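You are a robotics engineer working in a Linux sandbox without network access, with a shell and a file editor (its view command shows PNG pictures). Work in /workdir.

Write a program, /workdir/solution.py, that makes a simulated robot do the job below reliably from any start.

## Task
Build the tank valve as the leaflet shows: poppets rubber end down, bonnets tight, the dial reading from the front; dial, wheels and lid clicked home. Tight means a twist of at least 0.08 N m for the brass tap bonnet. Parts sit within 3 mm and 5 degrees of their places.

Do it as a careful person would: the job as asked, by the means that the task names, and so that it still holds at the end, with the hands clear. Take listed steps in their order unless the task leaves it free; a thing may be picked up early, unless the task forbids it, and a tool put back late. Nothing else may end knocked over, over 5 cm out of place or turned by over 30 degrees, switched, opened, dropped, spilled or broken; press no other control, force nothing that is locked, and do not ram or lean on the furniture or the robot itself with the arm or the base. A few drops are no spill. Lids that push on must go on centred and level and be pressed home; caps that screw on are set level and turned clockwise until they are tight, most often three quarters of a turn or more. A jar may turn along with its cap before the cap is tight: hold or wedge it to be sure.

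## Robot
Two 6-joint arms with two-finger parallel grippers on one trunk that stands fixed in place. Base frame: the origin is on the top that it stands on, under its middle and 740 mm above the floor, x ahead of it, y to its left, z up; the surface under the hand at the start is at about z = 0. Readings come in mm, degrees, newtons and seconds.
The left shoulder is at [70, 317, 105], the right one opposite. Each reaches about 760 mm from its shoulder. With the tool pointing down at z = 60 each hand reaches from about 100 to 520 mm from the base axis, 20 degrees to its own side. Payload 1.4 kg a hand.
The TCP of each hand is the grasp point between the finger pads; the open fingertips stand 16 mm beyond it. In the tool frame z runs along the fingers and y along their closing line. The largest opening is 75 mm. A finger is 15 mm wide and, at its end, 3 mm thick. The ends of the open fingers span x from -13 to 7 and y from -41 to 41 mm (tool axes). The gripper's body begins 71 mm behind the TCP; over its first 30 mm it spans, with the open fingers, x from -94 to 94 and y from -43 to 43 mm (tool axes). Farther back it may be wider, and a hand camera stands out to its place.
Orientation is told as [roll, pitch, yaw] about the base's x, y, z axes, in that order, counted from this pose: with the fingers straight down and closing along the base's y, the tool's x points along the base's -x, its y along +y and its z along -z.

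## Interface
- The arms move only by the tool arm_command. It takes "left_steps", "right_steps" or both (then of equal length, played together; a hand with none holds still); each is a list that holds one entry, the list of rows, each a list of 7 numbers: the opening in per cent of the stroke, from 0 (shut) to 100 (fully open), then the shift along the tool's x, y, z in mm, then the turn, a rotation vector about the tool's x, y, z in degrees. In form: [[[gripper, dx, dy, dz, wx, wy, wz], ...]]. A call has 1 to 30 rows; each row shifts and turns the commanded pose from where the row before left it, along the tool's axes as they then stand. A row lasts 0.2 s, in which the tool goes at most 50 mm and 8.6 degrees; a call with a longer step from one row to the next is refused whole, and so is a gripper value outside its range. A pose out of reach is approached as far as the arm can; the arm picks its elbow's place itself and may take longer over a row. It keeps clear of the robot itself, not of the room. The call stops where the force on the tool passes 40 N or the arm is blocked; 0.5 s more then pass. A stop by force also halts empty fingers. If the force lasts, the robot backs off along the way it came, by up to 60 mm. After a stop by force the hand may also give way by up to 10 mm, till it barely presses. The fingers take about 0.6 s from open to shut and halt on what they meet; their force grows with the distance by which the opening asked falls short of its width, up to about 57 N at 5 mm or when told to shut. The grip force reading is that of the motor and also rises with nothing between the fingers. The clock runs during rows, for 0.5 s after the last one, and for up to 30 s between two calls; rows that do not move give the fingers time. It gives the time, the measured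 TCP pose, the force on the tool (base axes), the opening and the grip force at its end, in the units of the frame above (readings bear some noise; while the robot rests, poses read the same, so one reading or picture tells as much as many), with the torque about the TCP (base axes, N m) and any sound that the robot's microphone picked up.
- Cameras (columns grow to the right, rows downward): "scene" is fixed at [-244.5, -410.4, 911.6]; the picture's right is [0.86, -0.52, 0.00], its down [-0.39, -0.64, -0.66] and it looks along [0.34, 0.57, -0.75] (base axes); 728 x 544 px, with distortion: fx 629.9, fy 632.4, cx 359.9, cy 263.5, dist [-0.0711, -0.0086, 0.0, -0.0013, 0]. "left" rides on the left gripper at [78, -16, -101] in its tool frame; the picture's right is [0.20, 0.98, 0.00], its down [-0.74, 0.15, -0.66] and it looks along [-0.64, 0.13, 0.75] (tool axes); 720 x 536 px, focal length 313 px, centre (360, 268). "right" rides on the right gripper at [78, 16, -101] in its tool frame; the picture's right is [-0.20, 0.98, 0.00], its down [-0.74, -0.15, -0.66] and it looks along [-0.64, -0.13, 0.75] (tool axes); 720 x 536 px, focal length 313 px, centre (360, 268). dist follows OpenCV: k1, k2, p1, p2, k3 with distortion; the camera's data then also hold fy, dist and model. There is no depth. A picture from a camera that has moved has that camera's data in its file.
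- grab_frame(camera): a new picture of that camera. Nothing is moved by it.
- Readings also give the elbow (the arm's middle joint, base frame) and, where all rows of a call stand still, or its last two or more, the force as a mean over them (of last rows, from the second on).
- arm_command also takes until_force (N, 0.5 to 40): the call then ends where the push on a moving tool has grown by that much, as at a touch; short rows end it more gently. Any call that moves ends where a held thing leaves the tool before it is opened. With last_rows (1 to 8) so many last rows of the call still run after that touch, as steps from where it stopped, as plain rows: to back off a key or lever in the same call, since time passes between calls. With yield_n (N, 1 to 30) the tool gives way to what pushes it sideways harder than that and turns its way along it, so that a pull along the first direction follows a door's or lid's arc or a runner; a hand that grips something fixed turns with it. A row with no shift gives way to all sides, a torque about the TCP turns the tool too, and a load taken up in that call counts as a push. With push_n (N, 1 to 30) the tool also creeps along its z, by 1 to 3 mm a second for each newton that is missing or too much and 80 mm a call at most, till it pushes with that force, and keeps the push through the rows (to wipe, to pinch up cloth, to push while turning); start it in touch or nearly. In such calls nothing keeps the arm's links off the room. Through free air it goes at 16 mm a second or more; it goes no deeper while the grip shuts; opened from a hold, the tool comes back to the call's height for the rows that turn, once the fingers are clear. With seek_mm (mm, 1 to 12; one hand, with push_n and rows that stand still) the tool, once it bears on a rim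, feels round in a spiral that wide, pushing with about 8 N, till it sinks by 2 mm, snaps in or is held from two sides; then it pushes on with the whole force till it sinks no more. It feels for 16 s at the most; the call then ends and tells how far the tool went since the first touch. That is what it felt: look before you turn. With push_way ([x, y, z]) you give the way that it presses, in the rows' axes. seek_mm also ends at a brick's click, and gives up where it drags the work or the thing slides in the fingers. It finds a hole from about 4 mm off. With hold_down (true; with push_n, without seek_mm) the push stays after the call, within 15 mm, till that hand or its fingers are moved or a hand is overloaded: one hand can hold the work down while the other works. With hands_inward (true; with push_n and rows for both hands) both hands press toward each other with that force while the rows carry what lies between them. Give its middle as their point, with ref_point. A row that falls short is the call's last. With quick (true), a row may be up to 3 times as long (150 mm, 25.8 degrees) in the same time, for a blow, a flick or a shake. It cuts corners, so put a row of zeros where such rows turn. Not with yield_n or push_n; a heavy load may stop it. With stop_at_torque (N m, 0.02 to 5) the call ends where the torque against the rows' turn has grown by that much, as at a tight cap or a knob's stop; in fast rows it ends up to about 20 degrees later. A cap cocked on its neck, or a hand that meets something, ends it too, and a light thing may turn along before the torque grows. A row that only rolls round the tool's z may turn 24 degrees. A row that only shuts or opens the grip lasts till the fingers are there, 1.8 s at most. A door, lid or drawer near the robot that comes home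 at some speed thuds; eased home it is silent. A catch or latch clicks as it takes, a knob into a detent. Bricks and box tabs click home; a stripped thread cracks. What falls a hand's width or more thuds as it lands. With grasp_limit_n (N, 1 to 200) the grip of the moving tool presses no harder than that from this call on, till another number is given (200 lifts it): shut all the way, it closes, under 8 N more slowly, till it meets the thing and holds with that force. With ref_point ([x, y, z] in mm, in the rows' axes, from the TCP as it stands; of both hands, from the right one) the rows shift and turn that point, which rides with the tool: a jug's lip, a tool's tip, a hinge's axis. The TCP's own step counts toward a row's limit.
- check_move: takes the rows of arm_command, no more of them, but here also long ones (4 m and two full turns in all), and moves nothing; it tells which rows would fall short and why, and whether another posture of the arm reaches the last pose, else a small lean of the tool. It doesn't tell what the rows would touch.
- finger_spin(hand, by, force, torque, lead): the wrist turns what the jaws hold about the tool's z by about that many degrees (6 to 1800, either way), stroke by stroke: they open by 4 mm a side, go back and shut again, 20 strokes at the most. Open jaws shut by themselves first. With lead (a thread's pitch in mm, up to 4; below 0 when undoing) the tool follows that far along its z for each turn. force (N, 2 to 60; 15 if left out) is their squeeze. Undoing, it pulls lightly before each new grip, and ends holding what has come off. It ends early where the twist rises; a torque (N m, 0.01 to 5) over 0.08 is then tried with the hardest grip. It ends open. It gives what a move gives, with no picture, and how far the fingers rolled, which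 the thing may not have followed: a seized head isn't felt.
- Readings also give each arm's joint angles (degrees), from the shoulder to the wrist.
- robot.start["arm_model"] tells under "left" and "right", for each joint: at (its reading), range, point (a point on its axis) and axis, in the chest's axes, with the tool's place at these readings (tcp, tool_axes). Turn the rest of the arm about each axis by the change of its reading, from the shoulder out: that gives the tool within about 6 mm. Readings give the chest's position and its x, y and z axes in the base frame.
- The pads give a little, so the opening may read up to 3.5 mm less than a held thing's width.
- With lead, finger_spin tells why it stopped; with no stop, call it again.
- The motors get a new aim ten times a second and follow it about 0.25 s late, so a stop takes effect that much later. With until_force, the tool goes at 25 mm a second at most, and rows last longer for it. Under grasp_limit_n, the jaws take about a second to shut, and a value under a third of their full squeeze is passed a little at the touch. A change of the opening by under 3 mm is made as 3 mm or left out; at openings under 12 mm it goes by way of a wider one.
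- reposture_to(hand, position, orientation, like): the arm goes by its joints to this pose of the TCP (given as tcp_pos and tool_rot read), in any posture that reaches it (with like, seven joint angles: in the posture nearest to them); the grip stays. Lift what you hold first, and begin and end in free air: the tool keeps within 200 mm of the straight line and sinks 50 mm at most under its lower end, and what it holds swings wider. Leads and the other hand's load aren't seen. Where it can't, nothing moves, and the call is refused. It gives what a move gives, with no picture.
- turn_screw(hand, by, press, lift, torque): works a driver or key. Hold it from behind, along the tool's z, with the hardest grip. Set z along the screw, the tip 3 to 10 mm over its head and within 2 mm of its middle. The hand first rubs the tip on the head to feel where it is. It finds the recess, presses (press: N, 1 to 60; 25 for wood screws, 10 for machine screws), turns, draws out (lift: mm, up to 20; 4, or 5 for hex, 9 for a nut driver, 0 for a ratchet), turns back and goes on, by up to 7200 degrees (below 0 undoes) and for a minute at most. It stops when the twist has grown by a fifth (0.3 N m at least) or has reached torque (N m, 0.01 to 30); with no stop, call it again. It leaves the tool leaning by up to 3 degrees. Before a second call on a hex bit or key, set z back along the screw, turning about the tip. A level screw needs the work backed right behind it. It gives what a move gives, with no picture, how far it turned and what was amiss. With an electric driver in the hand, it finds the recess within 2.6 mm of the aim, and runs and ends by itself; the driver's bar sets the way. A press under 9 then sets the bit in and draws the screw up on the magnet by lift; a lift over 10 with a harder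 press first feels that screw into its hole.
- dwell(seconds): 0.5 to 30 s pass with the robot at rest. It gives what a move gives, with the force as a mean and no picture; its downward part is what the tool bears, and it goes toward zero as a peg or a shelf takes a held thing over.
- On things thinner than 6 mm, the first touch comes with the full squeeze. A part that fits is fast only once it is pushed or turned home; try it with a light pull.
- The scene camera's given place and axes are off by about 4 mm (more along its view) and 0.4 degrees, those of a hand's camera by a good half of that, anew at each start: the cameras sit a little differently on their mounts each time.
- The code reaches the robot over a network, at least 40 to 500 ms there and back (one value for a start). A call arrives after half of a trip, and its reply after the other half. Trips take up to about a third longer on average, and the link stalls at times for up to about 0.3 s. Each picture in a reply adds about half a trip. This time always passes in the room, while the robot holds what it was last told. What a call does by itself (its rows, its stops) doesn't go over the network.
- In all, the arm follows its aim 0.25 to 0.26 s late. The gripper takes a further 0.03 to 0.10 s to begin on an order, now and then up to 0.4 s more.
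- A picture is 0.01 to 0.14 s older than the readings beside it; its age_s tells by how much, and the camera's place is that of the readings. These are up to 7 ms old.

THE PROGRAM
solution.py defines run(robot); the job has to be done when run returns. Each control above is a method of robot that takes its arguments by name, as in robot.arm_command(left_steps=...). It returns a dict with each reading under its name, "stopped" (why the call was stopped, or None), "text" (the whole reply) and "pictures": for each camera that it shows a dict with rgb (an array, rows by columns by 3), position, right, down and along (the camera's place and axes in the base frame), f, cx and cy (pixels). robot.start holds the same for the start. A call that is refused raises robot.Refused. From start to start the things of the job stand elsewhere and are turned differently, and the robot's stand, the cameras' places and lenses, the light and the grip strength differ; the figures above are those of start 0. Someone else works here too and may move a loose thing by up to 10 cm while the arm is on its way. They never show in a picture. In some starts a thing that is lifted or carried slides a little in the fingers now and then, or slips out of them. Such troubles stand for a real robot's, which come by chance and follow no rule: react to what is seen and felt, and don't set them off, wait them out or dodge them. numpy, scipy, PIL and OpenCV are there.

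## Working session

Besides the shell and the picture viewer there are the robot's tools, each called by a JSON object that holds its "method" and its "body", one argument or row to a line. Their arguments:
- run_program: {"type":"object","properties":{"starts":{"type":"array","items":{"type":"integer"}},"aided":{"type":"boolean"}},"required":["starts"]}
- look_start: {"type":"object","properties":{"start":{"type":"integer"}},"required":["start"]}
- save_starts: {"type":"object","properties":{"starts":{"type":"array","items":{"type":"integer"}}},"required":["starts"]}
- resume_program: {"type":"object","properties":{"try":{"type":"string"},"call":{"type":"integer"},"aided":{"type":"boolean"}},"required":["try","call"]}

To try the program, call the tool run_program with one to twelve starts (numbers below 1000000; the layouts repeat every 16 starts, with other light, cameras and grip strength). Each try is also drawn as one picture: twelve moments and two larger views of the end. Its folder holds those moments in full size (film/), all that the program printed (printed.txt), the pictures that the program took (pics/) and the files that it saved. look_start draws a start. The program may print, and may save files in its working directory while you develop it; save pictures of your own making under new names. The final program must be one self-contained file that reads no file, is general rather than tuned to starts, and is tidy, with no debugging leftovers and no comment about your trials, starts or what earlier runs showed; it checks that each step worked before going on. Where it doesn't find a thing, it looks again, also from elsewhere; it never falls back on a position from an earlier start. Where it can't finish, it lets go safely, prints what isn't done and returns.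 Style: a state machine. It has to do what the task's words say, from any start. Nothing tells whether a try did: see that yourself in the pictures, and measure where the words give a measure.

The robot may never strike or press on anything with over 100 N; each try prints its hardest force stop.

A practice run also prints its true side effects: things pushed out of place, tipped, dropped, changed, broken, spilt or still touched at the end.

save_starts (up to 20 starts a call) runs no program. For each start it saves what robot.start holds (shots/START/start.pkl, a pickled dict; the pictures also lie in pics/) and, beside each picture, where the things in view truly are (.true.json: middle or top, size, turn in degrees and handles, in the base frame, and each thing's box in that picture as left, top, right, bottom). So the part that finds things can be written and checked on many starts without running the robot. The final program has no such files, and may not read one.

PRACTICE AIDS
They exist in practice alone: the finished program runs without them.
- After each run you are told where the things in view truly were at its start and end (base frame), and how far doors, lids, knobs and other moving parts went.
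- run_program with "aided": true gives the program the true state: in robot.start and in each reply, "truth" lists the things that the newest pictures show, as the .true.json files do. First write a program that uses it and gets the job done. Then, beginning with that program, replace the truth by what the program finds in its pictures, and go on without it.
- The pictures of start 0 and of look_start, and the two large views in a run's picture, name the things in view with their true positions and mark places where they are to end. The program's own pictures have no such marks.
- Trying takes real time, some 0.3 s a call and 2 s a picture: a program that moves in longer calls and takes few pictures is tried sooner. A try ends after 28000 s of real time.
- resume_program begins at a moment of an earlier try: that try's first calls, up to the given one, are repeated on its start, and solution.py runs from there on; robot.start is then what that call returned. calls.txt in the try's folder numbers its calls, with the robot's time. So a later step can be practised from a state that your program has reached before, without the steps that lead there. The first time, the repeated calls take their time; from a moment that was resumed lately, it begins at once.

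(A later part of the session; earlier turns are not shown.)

```bash
cd /workdir && cat src/k_job.py
```

```text
# --------------------------------------------------------------------------------------
# The job, as a state machine. Each state is a method that returns the next state.
# --------------------------------------------------------------------------------------

State = enum.Enum("State", "FIND_VALVE CALIBRATE SURVEY PLAN APPROACH GRASP CARRY SET_DOWN INSERT "
                           "RELEASE CHECK SCREW PRESS ALIGN RECOVER FINISH END")

TIGHT, PITCH = 0.2, 1.25    # N m that a bonnet is turned to, and mm that it sinks in a turn
MOST_TURNS = 6
HOVER = 3.0                 # a part is lined up this far over what it goes into
MOST_SETBACKS, MOST_MOVES, MOST_LOOKS = 24, 40, 48      # for one step
MOST_TOUCHES = 4            # tries at making a placed part fast and true


class Job:
    def __init__(self, robot):
        self.robot = robot
        self.arms = [Arm(robot, "left"), Arm(robot, "right")]
        self.bench = Bench(self.arms)
        self.eyes, self.planner = Eyes(self.bench), Planner(self.bench)
        self.spotter = Spotter(self.bench, self.eyes)
        self.calibration = self.search = None
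        self.first_views = []               # those of the valve that the arms were calibrated by
        self.steps = list(LEAFLET_STEPS)    # those that are still to be done
        self.arm = self.arms[0]             # the one that is at work
        self.move = None                    # the one that is under way
        self.placed = None                  # a part that is on the valve, but not yet checked
        self.fast = False                   # whether that part has clicked, or is tight
        self.setbacks = self.moves = self.looks = self.touches = 0

    def run(self):
        state = State.FIND_VALVE
        while state is not State.END:
            try:
                state = getattr(self, state.name.lower())()
            except (Setback, self.robot.Refused) as trouble:
                print("Setback:", trouble)
                self.setbacks += 1
                state = (State.RECOVER if self.setbacks <= MOST_SETBACKS + 3 else
                         State.FINISH if self.setbacks <= MOST_SETBACKS + 6 else State.END)
        print("Not done: " + ", ".join(step.title for step in self.steps) if self.steps else "The valve is built.")

    @property
    def step(self):
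        return self.steps[0]

    def park(self, arm):
        if np.abs(arm.joints - PARKED).max() > 8:
            self.bench.travel(arm, PARKED)

    def go(self, arm, joints):
        """Move an arm, with the other one out of the way."""
        for other in self.arms:
            if other is not arm:
                self.park(other)
        self.arm = arm
        self.bench.travel(arm, np.ravel(joints))

    def look_from_elsewhere(self, arm, point, tried, room=20):
        """A picture of a point, from joint angles unlike those tried so far."""
        options = np.zeros((0, 6))
        for distances in ((180, 290), (290, 400), (400, 560)):
            if len(options) < 25:
                options = np.vstack([options, self.bench.vantages(arm, point, distances, room=room, alone=True)])
        if not len(options):
            raise Setback(f"the {arm.name} hand cannot get a view of that place")
        tried.append(max(options, key=lambda option: min([route_length(option, [old]) for old in tried], default=0)
                         - 0.25 * route_length(arm.joints, [option])))
        arm.opening = 15
        self.go(arm, tried[-1])
        return arm.look()

    def overview(self):
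        return View(self.robot.grab_frame(camera="scene")["pictures"]["scene"])

    # Getting to know the bench --------------------------------------------------------

    def find_valve(self):
        views = [View(self.robot.start["pictures"]["scene"])]
        for arm in self.arms:
            if arm.opening == STROKE:
                arm.find_fingers()
            arm.opening = 15
            self.bench.travel(arm, PARKED + (35 * (self.setbacks % 3), 0, 0, 0, 0, 0))
        views.append(self.overview())
        fit = max(map(find_valve, views), key=lambda fit: fit.quality)
        if fit.quality < 0.5:
            fit = max((find_valve(arm.look(), (20, 20, 20, 5, 5, 8)) for arm in self.arms), key=lambda fit: fit.quality)
        if fit.quality < 0.5:
            raise Setback("the valve is not to be seen")
        valve = self.bench.valve = Thing(VALVE, flat(*fit.pose[:2, 3], 0, yaw_of(fit.pose)), True)
        fit = max((find_leaflet(view, valve.pose) for view in views), key=lambda fit: fit.quality)
        self.bench.things += [valve, Thing(LEAFLET, flat(*fit.pose[:2, 3], 0, yaw_of(fit.pose)), True)]
        self.calibration = Calibration(self.arms, valve)
        return State.CALIBRATE

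    def calibrate(self):
        valve = self.bench.valve
        for arm in self.arms:
            tried = [joints for joints, *_ in arm.sightings]
            while len(arm.sightings) < 7:
                if len(tried) > len(arm.sightings) + 4:
                    raise Setback(f"the {arm.name} hand's camera does not see the valve")
                view = self.look_from_elsewhere(arm, carry(valve.pose, (0, 0, 55)), tried,
                                                45 if len(arm.sightings) < 3 else 20)
                fit = see_valve(view, valve.pose)
                if fit.quality > 0.58:
                    self.calibration.add(arm, view, fit)
                    self.first_views.append((arm, view))
                view.maps.clear()
        self.search = Search(self.bench, valve.middle, [(480, 1.0)])
        for arm, view in self.first_views:
            view.camera = arm.frames(view.joints)[-1][0] @ arm.mount
        self.first_views.sort(key=lambda each: each[1].camera[2, 3])
        while self.first_views:
            self.take_in(self.first_views.pop()[1])
        self.take_in(self.overview())
        return State.SURVEY

    def take_in(self, view):
        """Learn what a picture tells of the loose things."""
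        for thing in self.spotter.review(view):
            self.miss(thing)
        self.search.looked(view, self.spotter.discover(view))

    def miss(self, thing, fallen=False):
        """Begin a search for a thing that is not where it was."""
        if thing in self.bench.things:
            self.bench.things.remove(thing)
        if fallen:
            self.spotter.upset.add(thing.kind)
            self.spotter.fallen.add(thing.kind)
        self.search = Search(self.bench, thing.middle, [(130, 1.0), (260, 0.2), (600, 0.04)],
                             thing.kind in self.spotter.fallen)
        self.looks = 0

    def survey(self):
        missing = set(self.bench.missing()) - {BLOCK}
        if self.placed or not missing or self.looks >= MOST_LOOKS / 3 and self.bench.find(self.step.kind):
            return State.PLAN
        if self.looks >= MOST_LOOKS:
            print(f"The {self.step.title} is nowhere to be seen.")
            return State.FINISH
        self.looks += 1
        if self.looks == 8:
            self.spotter.upset |= missing
        if self.looks == MOST_LOOKS // 2:
            self.spotter.fallen |= missing
            self.search = Search(self.bench, self.bench.valve.middle, [(130, 2.0), (600, 1.0)], True)
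        arm, joints = self.search.next_look()
        arm.opening = 15
        self.go(arm, joints)
        if self.looks % 4 == 0:
            self.take_in(self.overview())
        self.take_in(arm.look())
        return State.SURVEY

    # Fetching a part ------------------------------------------------------------------

    def plan(self):
        self.moves += 1
        if self.moves > MOST_MOVES:
            return State.FINISH
        if self.placed:
            return State.CHECK
        early = self.step.kind is HOUSING and self.moves < MOST_MOVES / 3
        self.move = (early and self.planner.rescue(self.step, self.steps[1:])
                     or self.planner.plan(self.step, self.bench.find(self.step.kind)))
        if self.move is None:
            for thing in self.bench.find(self.step.kind):
                self.miss(thing)
            raise Setback(f"no arm can bring the {self.step.title} to its place")
        return State.APPROACH

    def hover(self):
        """Bring the open fingers over the thing that is to be taken."""
        arm, move = self.move.arm, self.move
        arm.opening = self.planner.opening(move)
        self.go(arm, arm.joints_for(withdrawn(move.thing.pose @ move.grip.tool, LIFT)))

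    def approach(self):
        arm, thing, grip, start = self.move.arm, self.move.thing, self.move.grip, self.move.start
        thing.pose = start
        self.hover()
        poor_sight = arm.camera[2, 3] < 2 * thing.middle[2] + 15 or self.planner.misgivings(arm, start @ grip.tool) > 20
        view = self.look_from_elsewhere(arm, thing.middle, []) if poor_sight else arm.look()
        there = self.spotter.confirm(thing, view)
        gone = self.spotter.review(view, skip=thing) + [thing] * (not there)
        change = to_step(inverse(start @ grip.spot) @ thing.pose @ grip.spot)
        if not gone and norm(change[:3]) < 8 and norm(change[3:]) < 7:
            if poor_sight:
                self.hover()
            return State.GRASP
        self.planner.failed.append((arm, start @ grip.tool))
        self.move, thing.pose = None, first_of(at_rest(thing.kind, thing.pose), thing.pose)
        for each in gone:
            self.miss(each)
        if gone:
            self.take_in(view)
        return State.SURVEY

    def grasp(self):
        arm, thing, grip = self.arm, self.move.thing, self.move.grip
        tool = thing.pose @ grip.tool
        arm.glide(withdrawn(tool, 25))
        if not arm.glide(tool, 5, until_force=12):
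            arm.settle(tool, (0, 0, FINGERTIP), 1.2, 3)
        if arm.short_of(tool) > 4:
            raise Setback(f"the fingers did not get down to the {thing.kind.name}")
        held = inverse(arm.tool) @ thing.pose
        arm.set_fingers(0, grasp_limit_n=thing.kind.squeeze)
        if not grip.width - 4.5 < arm.width < grip.width + 3.5 or arm.width < 0.7:
            self.spotter.misgrips += [thing.middle] * (arm.width < 0.7)
            self.spotter.upset.add(thing.kind)
            raise Setback(f"the fingers did not close on the {thing.kind.name}")
        held = shifted(held, (0, -(held @ grip.spot)[1, 3], 0))
        arm.load = Load(thing, grip, held, held, arm.width)
        arm.rise(LIFT, 10)
        self.see_load(arm.look(), aside=1.0)
        self.check_hold()
        arm.load.taken = arm.load.pose
        return State.CARRY

    def see_load(self, view, aside=0.3):
        """See how the held part sits in the fingers."""
        load, fit = self.arm.load, self.eyes.fit_load(self.arm, view, aside)
        if fit.quality > POOR_FIT:
            load.thing.pose = faced(load.thing.kind, view, fit.pose)
            load.pose = inverse(self.arm.tool) @ load.thing.pose

    def check_hold(self):
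        """A part that has slid much on its way to the valve has to be taken anew."""
        shift, tilt = self.arm.load.slide
        if self.move.final and (shift > 4.5 or tilt > 12):
            raise Setback(f"the {self.move.thing.kind.name} has slid in the fingers")

    def carry(self):
        arm, move = self.arm, self.move
        if move.final:
            self.go(arm, arm.joints_for(raised(move.goal, self.step.lift) @ inverse(arm.load.pose)))
            return State.INSERT
        self.go(arm, arm.joints_for(withdrawn(self.planner.landing(move), LIFT)))
        return State.SET_DOWN

    def let_go(self, lift):
        arm, load = self.arm, self.arm.load
        arm.load = self.move = None
        arm.relax()
        load.thing.pose = arm.tool @ load.pose
        arm.set_fingers(load.grip.width + LET_GO)
        arm.rise(lift)

    def set_down(self):
        arm, thing = self.arm, self.move.thing
        self.see_load(arm.look())
        tool = self.planner.landing(self.move)
        arm.glide(raised(tool, 10), 5, until_force=12)
        arm.settle(raised(tool, 7), (0, 0, FINGERTIP), 2.0, 1)
        for force in (5, 9):
            arm.glide(raised(tool, -5), 2, until_force=force)
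            if arm.tool[2, 3] < tool[2, 3] + 2:
                break
        if arm.tool[2, 3] > tool[2, 3] + 7:
            raise Setback(f"the {thing.kind.name} does not get down to the bench there")
        self.spotter.upset.add(thing.kind)
        self.let_go(LIFT)
        thing.pose = first_of(at_rest(thing.kind, thing.pose), thing.pose)
        return State.SURVEY

    # Putting it in --------------------------------------------------------------------

    def see_base(self, view):
        base = self.bench.base(self.step)
        return self.eyes.fit(base, [view], base.pose, slack_about(pose((0, 0, 70)), (2, 2, 2, 0.4, 0.4, 0.6))).pose

    def sight_seat(self):
        """Look at the held part and at its base. Returns the part's pose at height zero over its place."""
        view = self.arm.look()
        self.see_load(view)
        return self.step.seat(self.see_base(view), 0, self.move.goal)

    def insert(self):
        arm, step, load = self.arm, self.step, self.arm.load
        tool_at = lambda height: seat @ pose(UP * height) @ inverse(load.pose)
        height = lambda: (inverse(seat) @ arm.tool @ load.pose)[2, 3]
        seat, arm.clicked = self.sight_seat(), False
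        self.check_hold()
        entered = max(step.mouth - 3, step.release + 1)
        for level in np.arange(step.clear, step.mouth + HOVER + 10, -25):
            arm.settle(tool_at(level), load.pose[:3, 3], 2.5, 1)
        arm.glide(tool_at(step.mouth + HOVER), 5, until_force=10)
        for attempt in range(5):
            seat = self.sight_seat()
            self.check_hold()
            if attempt > 1:
                seat = seat @ pose(ring(0.3 * attempt, 0, corners=3, phase=heading(inverse(seat) @ arm.tool[:, 0]))[attempt % 3])
            arm.settle(tool_at(step.mouth + HOVER - 1), load.pose[:3, 3], 0.5)
            arm.glide(tool_at(entered - 2), 2, until_force=7)
            seat = self.sight_seat()
            if height() > entered:
                arm.seek(5)
                seat = self.sight_seat()
            for force in (7, 10, 14):
                if step.release + 2 < height() < entered:
                    arm.glide(tool_at(step.release - force / 2.5), 2, until_force=force)
                    arm.relax()
            if step.press and height() < entered:
                arm.press(step.press)
            if not arm.clicked and height() > step.release + 1:
                seat = self.sight_seat()
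            if arm.clicked and step.press or height() < step.release + (1 if step.press else 2):
                return State.RELEASE
            arm.glide(raised(arm.tool, step.mouth + HOVER - height()), 3)
        raise Setback(f"the {step.title} does not go in")

    def release(self):
        step, thing, like = self.step, self.move.thing, self.move.goal
        self.placed, self.touches, thing.seated = thing, 0, True
        try:
            self.let_go(step.lift)
        finally:
            self.fast = bool(step.press) and self.arm.clicked
            thing.pose = step.seat(self.bench.base(step).pose, step.release if step.kind is BONNET else step.home, like)
        return State.CHECK

    # Making it fast -------------------------------------------------------------------

    def reach_placed(self, grips, play, sweeps=(0,)):
        """Bring a hand over the placed part. Returns the part's axis as it is seen from there."""
        thing, step, base = self.placed, self.step, self.bench.base(self.step)
        seat = step.seat(base.pose, (step.release + step.home) / 2, thing.pose)
        self.touches += 1
        self.move = move = self.planner.handle(thing, seat, grips, play, sweeps)
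        if move is None:
            raise Setback(f"no hand gets at the {step.title}")
        move.arm.opening = move.grip.width + play
        self.go(move.arm, move.arm.joints_for(raised(seat @ move.grip.tool, HAND_LIFT)))
        return self.see_base(move.arm.look()) @ inverse(base.pose) @ seat

    def take_placed(self, tool, squeeze):
        """Bring the open fingers to a pose round the placed part, and close them."""
        arm, width = self.arm, self.move.grip.width
        if arm.short_of(tool) > 4:
            arm.glide(tool, 5, until_force=12)
        if arm.short_of(tool) < 8:
            arm.settle(tool, (0, 0, FINGERTIP), 1.0, 3)
        if arm.short_of(tool) > 4:
            raise Setback(f"the fingers met something beside the {self.step.title}")
        arm.set_fingers(0, grasp_limit_n=squeeze)
        if abs(arm.width - width) > 4.5:
            raise Setback(f"the fingers did not close on the {self.step.title}")

    def leave_placed(self):
        self.arm.rise(HAND_LIFT)
        self.move = None
        return State.CHECK

    def screw(self):
        axis = self.reach_placed([grip for grip in BONNET.grips if grip.width < 23], 12, (-140, -80))
        arm, move = self.arm, self.move
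        first, stroke = axis @ move.grip.tool, 20 + yaw_of(inverse(move.start) @ move.goal)
        for _ in range(round(MOST_TURNS * 360 / abs(stroke))):
            self.take_placed(first, 20)
            if arm.swing(axis, stroke, PITCH, TIGHT / 2):
                arm.set_fingers(0, grasp_limit_n=BONNET.squeeze)
                self.fast = arm.swing(axis, -20, PITCH, TIGHT, 2.0)
            arm.set_fingers(move.grip.width + 12)
            if self.fast:
                break
            arm.swing(axis, yaw_of(first @ inverse(arm.tool)))
        return self.leave_placed()

    def press(self):
        top = self.placed.kind.shape.size[2]
        axis = self.reach_placed(pinches((0, 0, top), 0, range(0, 360, 30), (0,)), 0)
        arm, tool = self.arm, axis @ self.move.grip.tool
        arm.clicked = False
        arm.settle(raised(tool, 6), (0, 0, FINGERTIP), 1.0)
        arm.glide(raised(tool, -4), 2, until_force=7)
        arm.press(self.step.press + 5)
        self.fast = arm.clicked
        return self.leave_placed()

    def align(self):
        error = yaw_of(inverse(self.bench.valve.pose) @ self.placed.pose)
        axis = self.reach_placed([grip for grip in DIAL.grips if grip.cost < 3], 10, (-error,))
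        self.take_placed(axis @ self.move.grip.tool, DIAL.squeeze)
        self.arm.swing(axis, -error, 0, 0.4, 2.0)
        self.arm.set_fingers(self.move.grip.width + 10)
        return self.leave_placed()

    def judge(self, view):
        """What a picture tells of the placed part: its fit, and its step from where it is to end."""
        thing, step, base = self.placed, self.step, self.bench.base(self.step)
        view.camera = base.pose @ inverse(self.see_base(view)) @ view.camera
        fit = self.eyes.fit_seated(thing, view)
        fit.pose = self.spotter.marked(thing, view, fit.pose)
        return fit, to_step(inverse(step.seat(base.pose, step.home, fit.pose)) @ fit.pose)

    def check(self):
        thing, step, tried, fits = self.placed, self.step, [self.arm.joints], []
        for attempt in range(3):
            fit, off = self.judge(self.look_from_elsewhere(self.arm, thing.middle, tried) if attempt else self.arm.look())
            fits.append(fit)
            tilt = angle_between(fit.pose[:3, 2], UP)
            if fit.quality < POOR_FIT or norm(off[:2]) > 2.5 or tilt > 4.5 or off[2] > 8:
                continue
            loose = (step.press or step.kind is BONNET) and (off[2] > 2 or not self.fast)
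            if self.touches < MOST_TOUCHES and (loose or step.kind is DIAL and abs(off[5]) > 2):
                thing.pose = fit.pose
                return State.ALIGN if not loose else State.PRESS if step.press else State.SCREW
            if off[2] < (1 if loose else 2.5) and abs(off[5]) < 5:
                if loose:
                    print(f"The {step.title} is in its place, but was not felt to get fast.")
                thing.pose, self.placed = fit.pose, None
                self.steps.pop(0)
                self.setbacks = self.moves = 0
                self.planner.failed.clear()
                return State.SURVEY if self.steps else State.FINISH
        fit = max(fits, key=lambda fit: fit.quality)
        thing.pose, thing.seated, self.placed = fit.pose, False, None
        self.spotter.upset.add(thing.kind)
        if fit.quality < GOOD_FIT:
            self.miss(thing, fallen=True)
        raise Setback(f"the {step.title} does not sit right")

    # Getting out of trouble -----------------------------------------------------------

    def recover(self):
        arm, move = self.arm, self.move
        if arm.load and arm.slipped:
            move.thing.pose = arm.tool @ arm.load.pose
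            if move.final and apart(move.thing.pose, move.goal) < 5 and move.thing.pose[2, 3] < self.step.mouth + 5:
                return State.RELEASE
            arm.load = None
            self.miss(move.thing, fallen=True)
        elif move:
            self.planner.failed.append((move.arm, (move.goal if arm.load else move.start) @ move.grip.tool))
        if arm.load:
            self.move = self.planner.put_down(move)
            if move.final and apart(arm.tool @ arm.load.pose, move.goal) < 20:
                arm.rise(self.step.clear - (arm.tool @ arm.load.pose)[2, 3])
            return State.CARRY
        self.move = None
        if move and self.bench.room(arm, arm.joints, arm.width)[0][0] < 10:
            arm.set_fingers(max(arm.opening, arm.width + LET_GO, move.grip.width + LET_GO))
            arm.rise(30)
        if self.setbacks >= MOST_SETBACKS or not self.steps:
            return State.FINISH
        return State.SURVEY if self.search else State.CALIBRATE if self.calibration else State.FIND_VALVE

    def finish(self):
        if self.arm.load:
            self.arm.lower()
            self.let_go(LIFT)
        for arm in sorted(self.arms, key=lambda arm: arm.tool[2, 3]):
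            self.park(arm)
        return State.END


def run(robot):
    Job(robot).run()
```

```bash
cd /workdir && cat src/h_find.py src/h_spot.py
```

```text
# --------------------------------------------------------------------------------------
# Finding things in pictures.
# --------------------------------------------------------------------------------------

GOOD_FIT, POOR_FIT = 0.68, 0.4


def peaks(scores, count, apart_by):
    """The rows and columns of the highest values that lie some cells apart."""
    scores, found = scores.astype(np.float32), []
    for _ in range(count):
        row, column = np.unravel_index(scores.argmax(), scores.shape)
        found.append((row, column))
        cv2.circle(scores, (int(column), int(row)), apart_by, float(scores.min()), -1)
    return found


def find_valve(view, leeway=(12, 12, 8, 1, 1, 6)):
    """The best fit of the valve: first its red tank, then all its edges."""
    cell = 8
    grid = np.stack(np.meshgrid(np.arange(-200, 900, cell), np.arange(-900, 900, cell), [35.0]), -1)[:, :, 0]
    pixels = view.project(grid)
    colour = np.log(view.sample(pixels) + 5)
    redness = np.clip((colour[..., 0] - colour[..., 1] - 1.5 * np.abs(colour[..., 1] - colour[..., 2] - 0.1)) / 0.5, 0, 1)
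    redness *= view.inside(pixels)
    offsets = np.arange(-16, 17) * cell
    radius = np.hypot(*np.meshgrid(offsets, offsets))
    kernel = 1.0 * ((radius > 60) & (radius < 100)) - 0.7 * ((radius > 108) & (radius < 128))
    fits = []
    for spot in peaks(cv2.filter2D(redness.astype(np.float32), -1, kernel), 2, 15):
        poses = [flat(*grid[spot][:2], 0, yaw) for yaw in range(0, 360, 10)]
        for _, start in search_shape(view, VALVE.shape, poses, level_shifts(27, 3), keep=6, spread=1):
            fits.append(fit_shape(VALVE.shape, start, [view], leeway, (3, 2, 1.5), 2.0))
    return max(fits, key=lambda fit: fit.quality, default=Fit(np.eye(4), 0.0, 0, np.zeros((6, 6))))


def find_leaflet(view, valve):
    """The best fit of the leaflet, which stands behind the valve and faces it."""
    shifts = np.array([(x, y, 0) for x in range(-110, 111, 6) for y in range(-300, 301, 6)], float)
    poses = [valve @ flat(290, 0, 0, yaw) for yaw in np.arange(-40, 41, 2.5)]
    found = search_shape(view, LEAFLET.shape, poses, shifts @ valve[:3, :3].T, keep=4)
    fits = [fit_shape(LEAFLET.shape, start, [view], (10, 10, 4, 0.7, 0.7, 3), (5, 3, 2))
            for _, start in found]
    return max(fits, key=lambda fit: fit.quality, default=Fit(np.eye(4), 0.0, 0, np.zeros((6, 6))))


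def see_valve(view, expected):
    """Fit the valve near where it is expected; if need be, search widely around there."""
    leeway = (20, 20, 20, 6, 6, 6)
    fit = fit_shape(VALVE.shape, expected, [view], leeway, (6, 4, 3, 2, 1.5))
    if fit.quality < 0.65:
        middle = carry(expected, (0, 0, 55))
        ray = middle - view.camera[:3, 3]
        poses = [pose(middle, turn(unit(ray) * roll)) @ pose(-middle) @ expected for roll in range(-9, 10, 3)]
        across = np.linalg.svd(ray[None])[2][[1, 2, 0]]
        shifts = level_shifts(0.2, 0.009, (-0.08, -0.04, 0, 0.04, 0.08)) @ across * norm(ray)
        for _, start in search_shape(view, VALVE.shape, poses, shifts, keep=3, spread=3):
            other = fit_shape(VALVE.shape, start, [view], leeway, (8, 6, 4, 3, 2, 1.5))
            fit = max(fit, other, key=lambda each: each.quality)
    return fit


def faced(kind, view, seen):
    """A seen pose; a dial's is turned so that its x points to the top of its scale, if that shows."""
    if kind is not DIAL or seen[2, 2] < 0.8:
        return seen
    angles = np.arange(-180, 180, 2.0)
    points = carry(inverse(view.camera) @ seen, ring(11.5, 14.9, corners=len(angles), phase=-180))
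    shown = view.shows(points)
    if shown.mean() < 0.6:
        return seen
    colours = view.sample(view.pixels(points)[:, None])[:, 0]
    tint = np.log(colours[:, 0] + 10) - np.log(colours[:, 1] + 10)
    turns = np.arange(-180, 180, 0.5)
    at = wrap(angles[shown] - turns[:, None])
    scales = np.interp(at, (-92, -86, 51, 57, 86, 92), (0, -0.6, -0.6, 1, 1, 0))
    matches = unit(scales - scales.mean(axis=1, keepdims=True)) @ unit(tint[shown] - tint[shown].mean())
    return seen @ flat(0, 0, 0, turns[matches.argmax()]) if matches.max() > 0.8 else seen


def at_rest(kind, seen):
    """The pose near a seen one in which a thing stands or lies level, or None if it leans."""
    rest, seen = max(itertools.product(kind.rests, seen @ kind.turns),
                     key=lambda pair: round(pair[0][2, :3] @ pair[1][2, :3], 6))
    if angle_between(rest[2, :3], seen[2, :3]) > 11:
        return None
    level = flat(0, 0, 0, yaw_of(seen @ inverse(rest))) @ rest
    shift = carry(seen, kind.shape.middle) - carry(level, kind.shape.middle)
    return shifted(level, shift * (1, 1, abs(shift[2]) > 5))


def nearest_turn(kind, seen, expected):
    """Of the poses that look like the seen one, that which is turned most like the expected one."""
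    turns = np.vstack([kind.turns, kind.turns @ kind.end_over_end]) if kind is POPPET else kind.turns
    seen = max(seen @ turns, key=lambda each: np.sum(each[:3, :3] * expected[:3, :3]))
    return seen if kind.period else seen @ flat(0, 0, 0, yaw_of(inverse(seen) @ expected))


class Eyes:
    """Fits things to pictures, minding what else is known to stand in the way."""

    def __init__(self, bench):
        self.bench = bench

    def screen(self, view, thing):
        eye, to_camera = view.camera[:3, 3], inverse(view.camera)
        cone = lambda each: math.degrees(math.asin(min(1, (each.kind.shape.radius + 10) / norm(each.middle - eye))))
        view.screens = [(other.kind.shape, to_camera @ other.pose, 0.8) for other in self.bench.things
                        if other is not thing
                        and angle_between(other.middle - eye, thing.middle - eye) < cone(other) + cone(thing)]

    def fit(self, thing, views, start, slack, expected=None):
        for view in views:
            self.screen(view, thing)
        shape = thing.kind.shape
        return fit_shape(shape, start, views, slack, (5, 3, 2, 1.5), 2.0 if shape.radius < 40 else 3.0, expected)

    def fit_resting(self, thing, views, start, leaning=False):
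        """Fit a thing that rests on something level, or that leans anyhow."""
        middle = inverse(start) @ pose(carry(start, thing.kind.shape.middle))
        spin = 0.1 if thing.kind.period == 0 and abs(start[2, 2]) > 0.99 else 6
        return self.fit(thing, views, start, slack_about(middle, (3, 3, 3, 6, 6, 6) if leaning else (3, 3, 1, 0.4, 0.4, spin)))

    def fit_seated(self, thing, view):
        """Fit a part where it was put in, unless it is seen clearly better higher up or lower down."""
        kind, leeway = thing.kind, (0.7, 0.7, 3, 2, 2, 4)
        turns = [thing.pose @ flat(0, 0, 0, yaw) for yaw in (range(0, kind.period, 6) if 0 < kind.period < 90 else [0])]
        self.screen(view, thing)
        best = (-1.0, None)
        for heights, odds in ((range(-2, 3), 1.0), (range(-6, 25), 0.9)):
            for _, start in search_shape(view, kind.shape, turns, np.outer(heights, UP), keep=2):
                fit = self.fit(thing, [view], start, leeway)
                best = max(best, (odds * fit.quality, fit), key=lambda each: each[0])
        return best[1] or Fit(thing.pose, 0.0, 0, np.zeros((6, 6)))

    def fit_load(self, arm, view, aside):
        """Fit the held thing. It may have slid up or down and tilted about the pinch, and may be a
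        little aside of where it was taken. One camera tells next to nothing of its distance."""
        load, tool = arm.load, arm.tool
        thing, expected, pinch = load.thing, tool @ load.taken, tool @ load.pinch
        along = lambda way: pinch @ pose(rotation=rot_y(heading((way @ tool[:3, :3])[::-2])))
        sight, plumb = along(pinch[:3, 3] - view.camera[:3, 3]), along(-UP)
        slack = (slack_about(inverse(expected) @ sight, (aside, 0.5, 0.25, 0.7, 1, 0.7))
                 + slack_about(inverse(expected) @ plumb, (0, 0, 1.5, 0, 3, 0.5)))
        fit = self.fit(thing, [view], thing.pose, slack, expected)
        if fit.quality < GOOD_FIT:
            slides = np.array([x * sight[:3, 0] + z * plumb[:3, 2] for x in range(-2, 3) for z in range(-8, 9)])
            poses = [pinch @ pose(rotation=rot_y(tilt)) @ inverse(pinch) @ expected for tilt in range(-16, 17, 4)]
            for _, start in search_shape(view, thing.kind.shape, poses, slides):
                other = self.fit(thing, [view], start, slack, expected)
                fit = other if other.quality > fit.quality + 0.05 else fit
        return fit

# --------------------------------------------------------------------------------------
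# Telling loose things by their paint and their outline.
# --------------------------------------------------------------------------------------

# The least and the most of three tones: brightness, red over green, and green over blue,
# as logarithms, and less those of the bench.
PAINTS = {
    "bench": ((-0.35, -0.04, -0.05), (0.25, 0.06, 0.08)),
    "black": ((-9, -0.08, -0.1), (-0.35, 0.08, 0.08)),
    "white": ((0.3, -0.15, -0.1), (9, 0.12, 0.15)),
    "steel": ((-9, -0.05, -0.05), (9, 0.09, 0.11)),
    "mirror": ((-9, -0.05, -0.05), (9, 0.3, 0.4)),
    "brown": ((-9, 0.15, 0.12), (0.2, 0.32, 0.33)),
    "brass": ((-9, 0.11, 0.28), (9, 0.35, 0.8)),
    "gleam": ((-0.3, -0.05, 0.16), (9, 0.35, 0.8)),
    "yellow": ((-9, 0.12, 0.8), (9, 0.42, 9)),
    "red": ((-9, 0.55, -0.1), (9, 9, 0.3)),
    "green": ((-9, -9, 0), (9, -0.3, 0.6))}
COARSEST = 2.1                          # mm a pixel; beyond this a picture tells nothing
SURE, LIKELY, GONE = 0.53, 0.36, 0.27   # scores: a thing is there; worth another look; not there
MOST_DOUBT = 4.5
CELL = 4
CELLS = np.stack(np.meshgrid(np.arange(-20, 880, CELL), np.arange(-900, 901, CELL), [0.0]), -1)[:, :, 0]


@dataclass(eq=False)
class Lead:
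    """What may be a missing thing."""
    thing: Thing
    score: float
    view: View
    points: int = 0     # on its outline

    @property
    def rank(self):
        """Of two readings of one blot, the better is that which explains more edges."""
        return self.score * self.points ** 0.3


def painted(tones, paint):
    """How well tones agree with a paint, from 0 to 1."""
    low, high = np.array(PAINTS[paint], np.float32)
    share = np.clip(1 - (np.maximum(low - tones, tones - high) / (0.25, 0.08, 0.14)).max(axis=-1), 0, 1)
    return share * np.clip(np.abs(tones[..., 0]) / 0.2, 0, 1) if paint == "steel" else share


def shrunk(mask, cells):
    return cv2.erode(mask.astype(np.uint8), np.ones((2 * cells + 1,) * 2))


def doubt_from(eye, points):
    """How far off the place of a thing on the bench may be when it is seen from the eye."""
    return np.sum((points - eye) ** 2, axis=-1) / np.maximum(eye[2] - points[..., 2], 20) / 200


class Spotter:
    def __init__(self, bench, eyes):
        self.bench, self.eyes = bench, eyes
        self.upset = {BONNET}       # kinds that are looked for in every way that they can lie
        self.fallen = set()         # and those that may also lie on other things, or lean on them
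        self.leads = []
        self.misgrips = []          # places where the fingers closed on nothing

    def open_sight(self, view, points):
        """Which points are near enough, and are hidden by no known thing."""
        to_camera = inverse(view.camera)
        view.screens = [(thing.kind.shape, to_camera @ thing.pose, 3.0) for thing in self.bench.things]
        local = carry(to_camera, points)
        shown = self.bench.within(points) & (np.linalg.norm(local, axis=-1) < COARSEST * view.focal[0])
        shown[shown] = view.shows(local[shown])
        return shown

    def tones(self, view):
        if view.tones is None:
            red, green, blue = np.moveaxis(np.log(view.image + 10), 2, 0)
            tones, size = np.dstack([(red + green + blue) / 3, red - green, green - blue]), red.shape[::-1]
            pixels = np.stack(np.meshgrid(np.arange(4, size[0], 8), np.arange(4, size[1], 8)), axis=-1)
            coarse = cv2.resize(tones, pixels.shape[1::-1], interpolation=cv2.INTER_AREA)
            bare = self.open_sight(view, view.on_level(pixels, 0).reshape(coarse.shape))
            usual = np.array([4.7, 0.02, 0.07])
            bare &= np.abs(coarse - usual)[..., 1:].max(axis=2) < 0.13
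            if bare.sum() > 50:
                usual = np.median(coarse[bare], axis=0)
            levels = (np.where(bare, coarse[..., 0], usual[0]) * 45).astype(np.uint8)
            tones[..., 0] -= cv2.resize(cv2.GaussianBlur(cv2.medianBlur(levels, 21) / 45, (0, 0), 2), size)
            tones[..., 1:] -= usual[1:]
            view.tones = tones
        return view.tones

    def patches(self, view, kind):
        """Spots where the picture has a blot of a kind's paint, or a knot of edges on a plain ground."""
        def blots(cue, points, weights, count):
            radius = (19 if kind is LID else max(8, min(kind.shape.size[:2]) / 2)) / CELL
            scores = weights * np.subtract(*(cv2.GaussianBlur(cue, (0, 0), spread * radius + 0.5) for spread in (0.6, 2.0)))
            return [points[spot] for spot in peaks(scores, count, round(2.5 * radius) + 3) if scores[spot] > 0.12]

        cells = CELLS + UP * self.bench.floor(CELLS)[..., None] * (kind in self.fallen)
        shown, edges = self.open_sight(view, cells + UP * 12), edge_maps(view, 2).max(axis=0)
        points = cells + UP * min(0.65 * kind.shape.size[2], 12 if kind is POPPET else np.inf)
        paint = painted(view.sample(view.project(points), self.tones(view)), "mirror" if kind is POPPET else kind.paint)
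        if kind is POPPET:
            spots = blots(view.sample(view.project(points), edges), points, cv2.blur(paint, (3, 3)) * shrunk(shown, 1), 6)
        else:
            spots = blots(paint * shown, points, shown, 5 if kind in self.fallen else 3)
        tank = shrunk(shown & (np.abs(cells[..., 2] - TANK_TOP) < 4), 2)
        return spots + blots(view.sample(view.project(cells + UP * 3), edges) * tank, cells + UP * 3, tank, 3)

    def likeness(self, thing, view):
        """How much of a thing is in sight, and how well the picture has its paints and bare bench round it."""
        shape, placed = thing.kind.shape, inverse(view.camera) @ thing.pose
        tones, eye = self.tones(view), inverse(placed)[:3, 3]
        if carry(placed, shape.corners)[:, 2].min() < 20:
            return 0.0, 0.0
        self.eyes.screen(view, thing)
        corners = view.pixels(carry(placed, shape.middle + (shape.corners - shape.middle) * 1.5))
        pixels = np.stack(np.meshgrid(*np.linspace(corners.min(0), corners.max(0), 50).T), -1).reshape(-1, 2)
        behind = eye + unit(view.rays(pixels)) @ thing.pose[:3, :3] * (norm(eye - shape.middle) + shape.radius)
        solids = [solid for solid in shape.solids if solid.paint != "clear"]
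        shares = np.array([solid.crossing(behind, eye, 0.0) for solid in solids])
        paints = np.array([solid.paint or thing.kind.paint for solid in solids])[shares.argmax(axis=0)]
        shares = shares.max(axis=0)
        shown = view.shows(carry(placed, behind + (eye - behind) * shares[:, None]))
        inside, around = shown & (shares > 0), shown & shape.hides(behind, eye, 6.0) & ~shape.hides(behind, eye, 2.0)
        eye, ground, taken = view.camera[:3, 3], view.on_level(pixels, 0), np.zeros(len(pixels), bool)
        for other in self.bench.things:
            if other is not thing and other.kind is not STAND:
                local = inverse(other.pose)
                covered = other.kind.shape.hides(carry(local, ground), carry(local, eye), 3.0)
                if self.bench.carries(other, thing):
                    around &= ~covered
                else:
                    taken |= covered
        if not inside.any():
            return 0.0, 0.0
        tones = view.sample(pixels[None], tones)[0]
        groups = [painted(tones[inside & (paints == paint)], paint) for paint in sorted(set(paints[inside]))]
        within = math.exp(np.average([math.log(0.03 + 0.97 * group.mean()) for group in groups],
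                                     weights=[math.sqrt(len(group)) for group in groups]))
        bare = (painted(tones[around], "bench").sum() + 4) / (around.sum() + 5)
        return inside.sum() / np.sum(shares > 0), math.sqrt(within * bare) * (1 - 0.5 * taken[inside].mean())

    def score(self, thing, view, fit):
        in_sight, likeness = self.likeness(thing, view)
        return fit.quality * likeness * min(1, in_sight / 0.5) * fit.points / (fit.points + 10)

    def blackness(self, view, placed):
        """How surely the poppet's rubber end is where a pose has it; below zero if that end is seen to be bare."""
        toward = unit(carry(inverse(placed), view.camera[:3, 3]))
        end_on = toward[2] < -0.3
        end = ring(2.5, 0.5) if end_on else ring(5.9, 1.2)[ring(1, 0) @ toward > 0.5]
        end = end[view.shows(carry(inverse(view.camera) @ placed, end))]
        if len(end) < 4:
            return 0.0
        slid = carry(placed, end + np.linspace(-1.5, 1.5, 1 if end_on else 5)[:, None, None] * UP * (not end_on))
        black = -0.75 - np.median(view.sample(view.project(slid), self.tones(view))[..., 0], axis=1).min()
        return black if end_on else max(black, 0.0)

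    def marked(self, thing, view, seen):
        """A seen pose, turned as the marks on the thing tell: the dial's scale, and the poppet's black end."""
        self.eyes.screen(view, thing)
        if thing.kind is POPPET:
            other = seen @ POPPET.end_over_end
            return other if self.blackness(view, other) > self.blackness(view, seen) + 0.1 + 0.2 * seen[2, 2] else seen
        return faced(thing.kind, view, seen)

    def identify(self, kind, view, spot, reach, floor):
        """The thing of a kind near a spot that suits the picture best."""
        eye, shape, best = view.camera[:3, 3], kind.shape, Lead(None, 0.0, view)
        shifts = level_shifts(reach, max(2 * norm(spot - eye) / view.focal[0], reach / 16))
        trials = [([rest], 0.93 if rank and kind not in self.fallen else 1.0) for rank, rest in enumerate(kind.rests[:None if kind in self.upset else 1])]
        if kind in self.fallen and shape.radius < 40 and self.bench.gap(spot) < shape.radius and doubt_from(eye, spot) < 2.5:
            trials.append(([lying(shape, rot_y(tilt) @ rot_z(spin)) for tilt in np.arange(22.5, 180, 22.5)
                            for spin in np.arange(0, kind.period or 30, 30)], 0.85))
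        for rests, odds in trials:
            leaning, poses = len(rests) > 1, []
            for rest in rests if odds > best.score + 0.3 * leaning else ():
                middle = carry(rest, shape.middle)
                place = eye + (spot - eye) * (floor + middle[2] - eye[2]) / (spot[2] - eye[2])
                period = kind.period if abs(rest[2, 2]) > 0.99 else 360
                turns = np.arange(0, period, 22.5 if leaning else min(15, 400 / shape.radius, period / 4)) if period else [0]
                poses += [flat(*place, yaw) @ pose(-middle) @ rest for yaw in turns]
            self.eyes.screen(view, Thing(kind, pose(spot - shape.middle)))
            for promise, start in search_shape(view, shape, poses, shifts, keep=8 if leaning else 3):
                if (promise + 0.25) * odds > max(best.score, 0.55):
                    thing = Thing(kind, start, doubt=doubt_from(eye, spot))
                    fit = self.eyes.fit_resting(thing, [view], start, leaning)
                    thing.pose = self.marked(thing, view, fit.pose)
                    if self.bench.gap(thing.middle) > 1:
                        lead = Lead(thing, odds * self.score(thing, view, fit), view, fit.points)
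                        best = lead if lead.rank > best.rank else best
        return best

    def candidates(self, view, kind):
        """The things of a kind that the picture may show."""
        spots = [(spot, 11 + 0.45 * kind.shape.radius) for spot in self.patches(view, kind)]
        spots += [(lead.thing.middle, 6 + 2 * lead.thing.doubt) for lead in self.leads
                  if lead.thing.kind is kind and self.open_sight(view, lead.thing.middle[None])[0]]
        found = [self.identify(kind, view, spot, reach, self.bench.floor(spot) * (kind in self.fallen)) for spot, reach in spots]
        for block in self.bench.find(BLOCK) if kind is POPPET else ():
            for x in POPPET_HOLES:
                spot = carry(block.pose, UP * POPPET_HOLE_FLOOR + kind.shape.middle + (x, 0, 0))
                found.append(self.identify(kind, view, spot, 5, POPPET_HOLE_FLOOR))
                found[-1].score *= 1.3      # little of it shows there, but it is a likely place
        return sorted((lead for lead in found if lead.score > LIKELY
                       and sum(norm(place - lead.thing.middle) < 12 for place in self.misgrips) < 2),
                      key=lambda lead: -lead.score)

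    def agreed(self, first, second):
        """The thing that two leads stand for if they show the same from two sides, or else None."""
        eyes = np.array([lead.view.camera[:3, 3] for lead in (first, second)])
        middles = np.array([lead.thing.middle for lead in (first, second)])
        rays, doubt = unit(middles - eyes), min(first.thing.doubt, second.thing.doubt)
        depths = np.linalg.lstsq(rays.T * (1, -1), middles[1] - middles[0], rcond=None)[0]
        ends = middles + rays * depths[:, None]
        if (first.thing.kind is not second.thing.kind or angle_between(*rays) < 20 or doubt > MOST_DOUBT
                or np.abs(depths).max() > 25 or norm(ends[0] - ends[1]) > 2 + first.thing.doubt + second.thing.doubt):
            return None
        options = []
        for lead in (first, second):
            thing = Thing(lead.thing.kind, shifted(lead.thing.pose, ends.mean(axis=0) - lead.thing.middle), doubt=doubt)
            thing.pose = self.eyes.fit_resting(thing, [first.view, second.view], thing.pose, True).pose
            for each in (thing, lead.thing):
                scores = [self.rescore(each, view).score for view in (first.view, second.view)]
                options.append((min(sum(scores), 3 * min(scores)) - 0.06 * (at_rest(each.kind, each.pose) is None), each))
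        score, thing = max(options, key=lambda option: option[0])
        return thing if score > 2 * LIKELY + 0.15 else None

    def rescore(self, thing, view):
        """Fit a thing to a picture from its present pose."""
        fit = self.eyes.fit_resting(thing, [view], thing.pose, at_rest(thing.kind, thing.pose) is None)
        seen = Thing(thing.kind, self.marked(thing, view, fit.pose), doubt=doubt_from(view.camera[:3, 3], thing.middle))
        return Lead(seen, self.score(seen, view, fit), view, fit.points)

    def discover(self, view):
        """Add the missing things that the picture shows well, or that it bears out. Returns new leads."""
        new = []
        for kind in self.bench.missing():
            for lead in self.candidates(view, kind):
                thing = lead.thing
                if kind not in self.bench.missing() or self.bench.gap(thing.middle) < 1:
                    continue
                plain = carry(thing.pose, kind.shape.corners)[:, 2].min() < 13 and at_rest(kind, thing.pose) is not None
                if not (plain and lead.score > SURE and thing.doubt < MOST_DOUBT):
                    thing = next(filter(None, (self.agreed(old, lead) for old in self.leads)), None)
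                if thing:
                    thing.pose = first_of(at_rest(kind, thing.pose), thing.pose)
                    self.bench.things.append(thing)
                    self.bench.ground.append(thing.pose[:2, 3])
                elif all(norm(other.thing.middle - lead.thing.middle) > 8 for other in new):
                    new.append(lead)
        self.leads = [lead for lead in self.leads + new
                      if lead.thing.kind in self.bench.missing() and self.bench.gap(lead.thing.middle) > 1][-16:]
        view.maps.clear()
        return new

    def confirm(self, thing, view):
        """Look for a thing round where it was last seen. Take its pose, or strike it off if it is gone."""
        self.bench.things.remove(thing)
        kind, floor = thing.kind, carry(thing.pose, thing.kind.shape.corners)[:, 2].min()
        same = self.rescore(thing, view)
        other = self.identify(kind, view, thing.middle, 8 + 3 * thing.doubt + 0.3 * kind.shape.radius, floor * (floor > 5))
        best = same if same.rank > 0.93 * other.rank else other
        if best.score < GONE:
            return False
        thing.pose, thing.doubt = self.marked(thing, view, nearest_turn(kind, best.thing.pose, thing.pose)), best.thing.doubt
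        self.bench.things.append(thing)
        return True

    def review(self, view, skip=None):
        """Bring up to date the loose things that the picture shows well. Returns those that are gone."""
        gone = []
        for thing in [thing for thing in self.bench.things if not thing.seated and thing is not skip]:
            doubt = doubt_from(view.camera[:3, 3], thing.middle)
            in_sight, likeness = self.likeness(thing, view) if doubt < 3 else (0, 0)
            if in_sight > 0.85 and (doubt < 0.6 * thing.doubt or likeness < 0.5):
                if self.confirm(thing, view):
                    thing.pose = first_of(at_rest(thing.kind, thing.pose), thing.pose)
                else:
                    gone.append(thing)
        return gone
```

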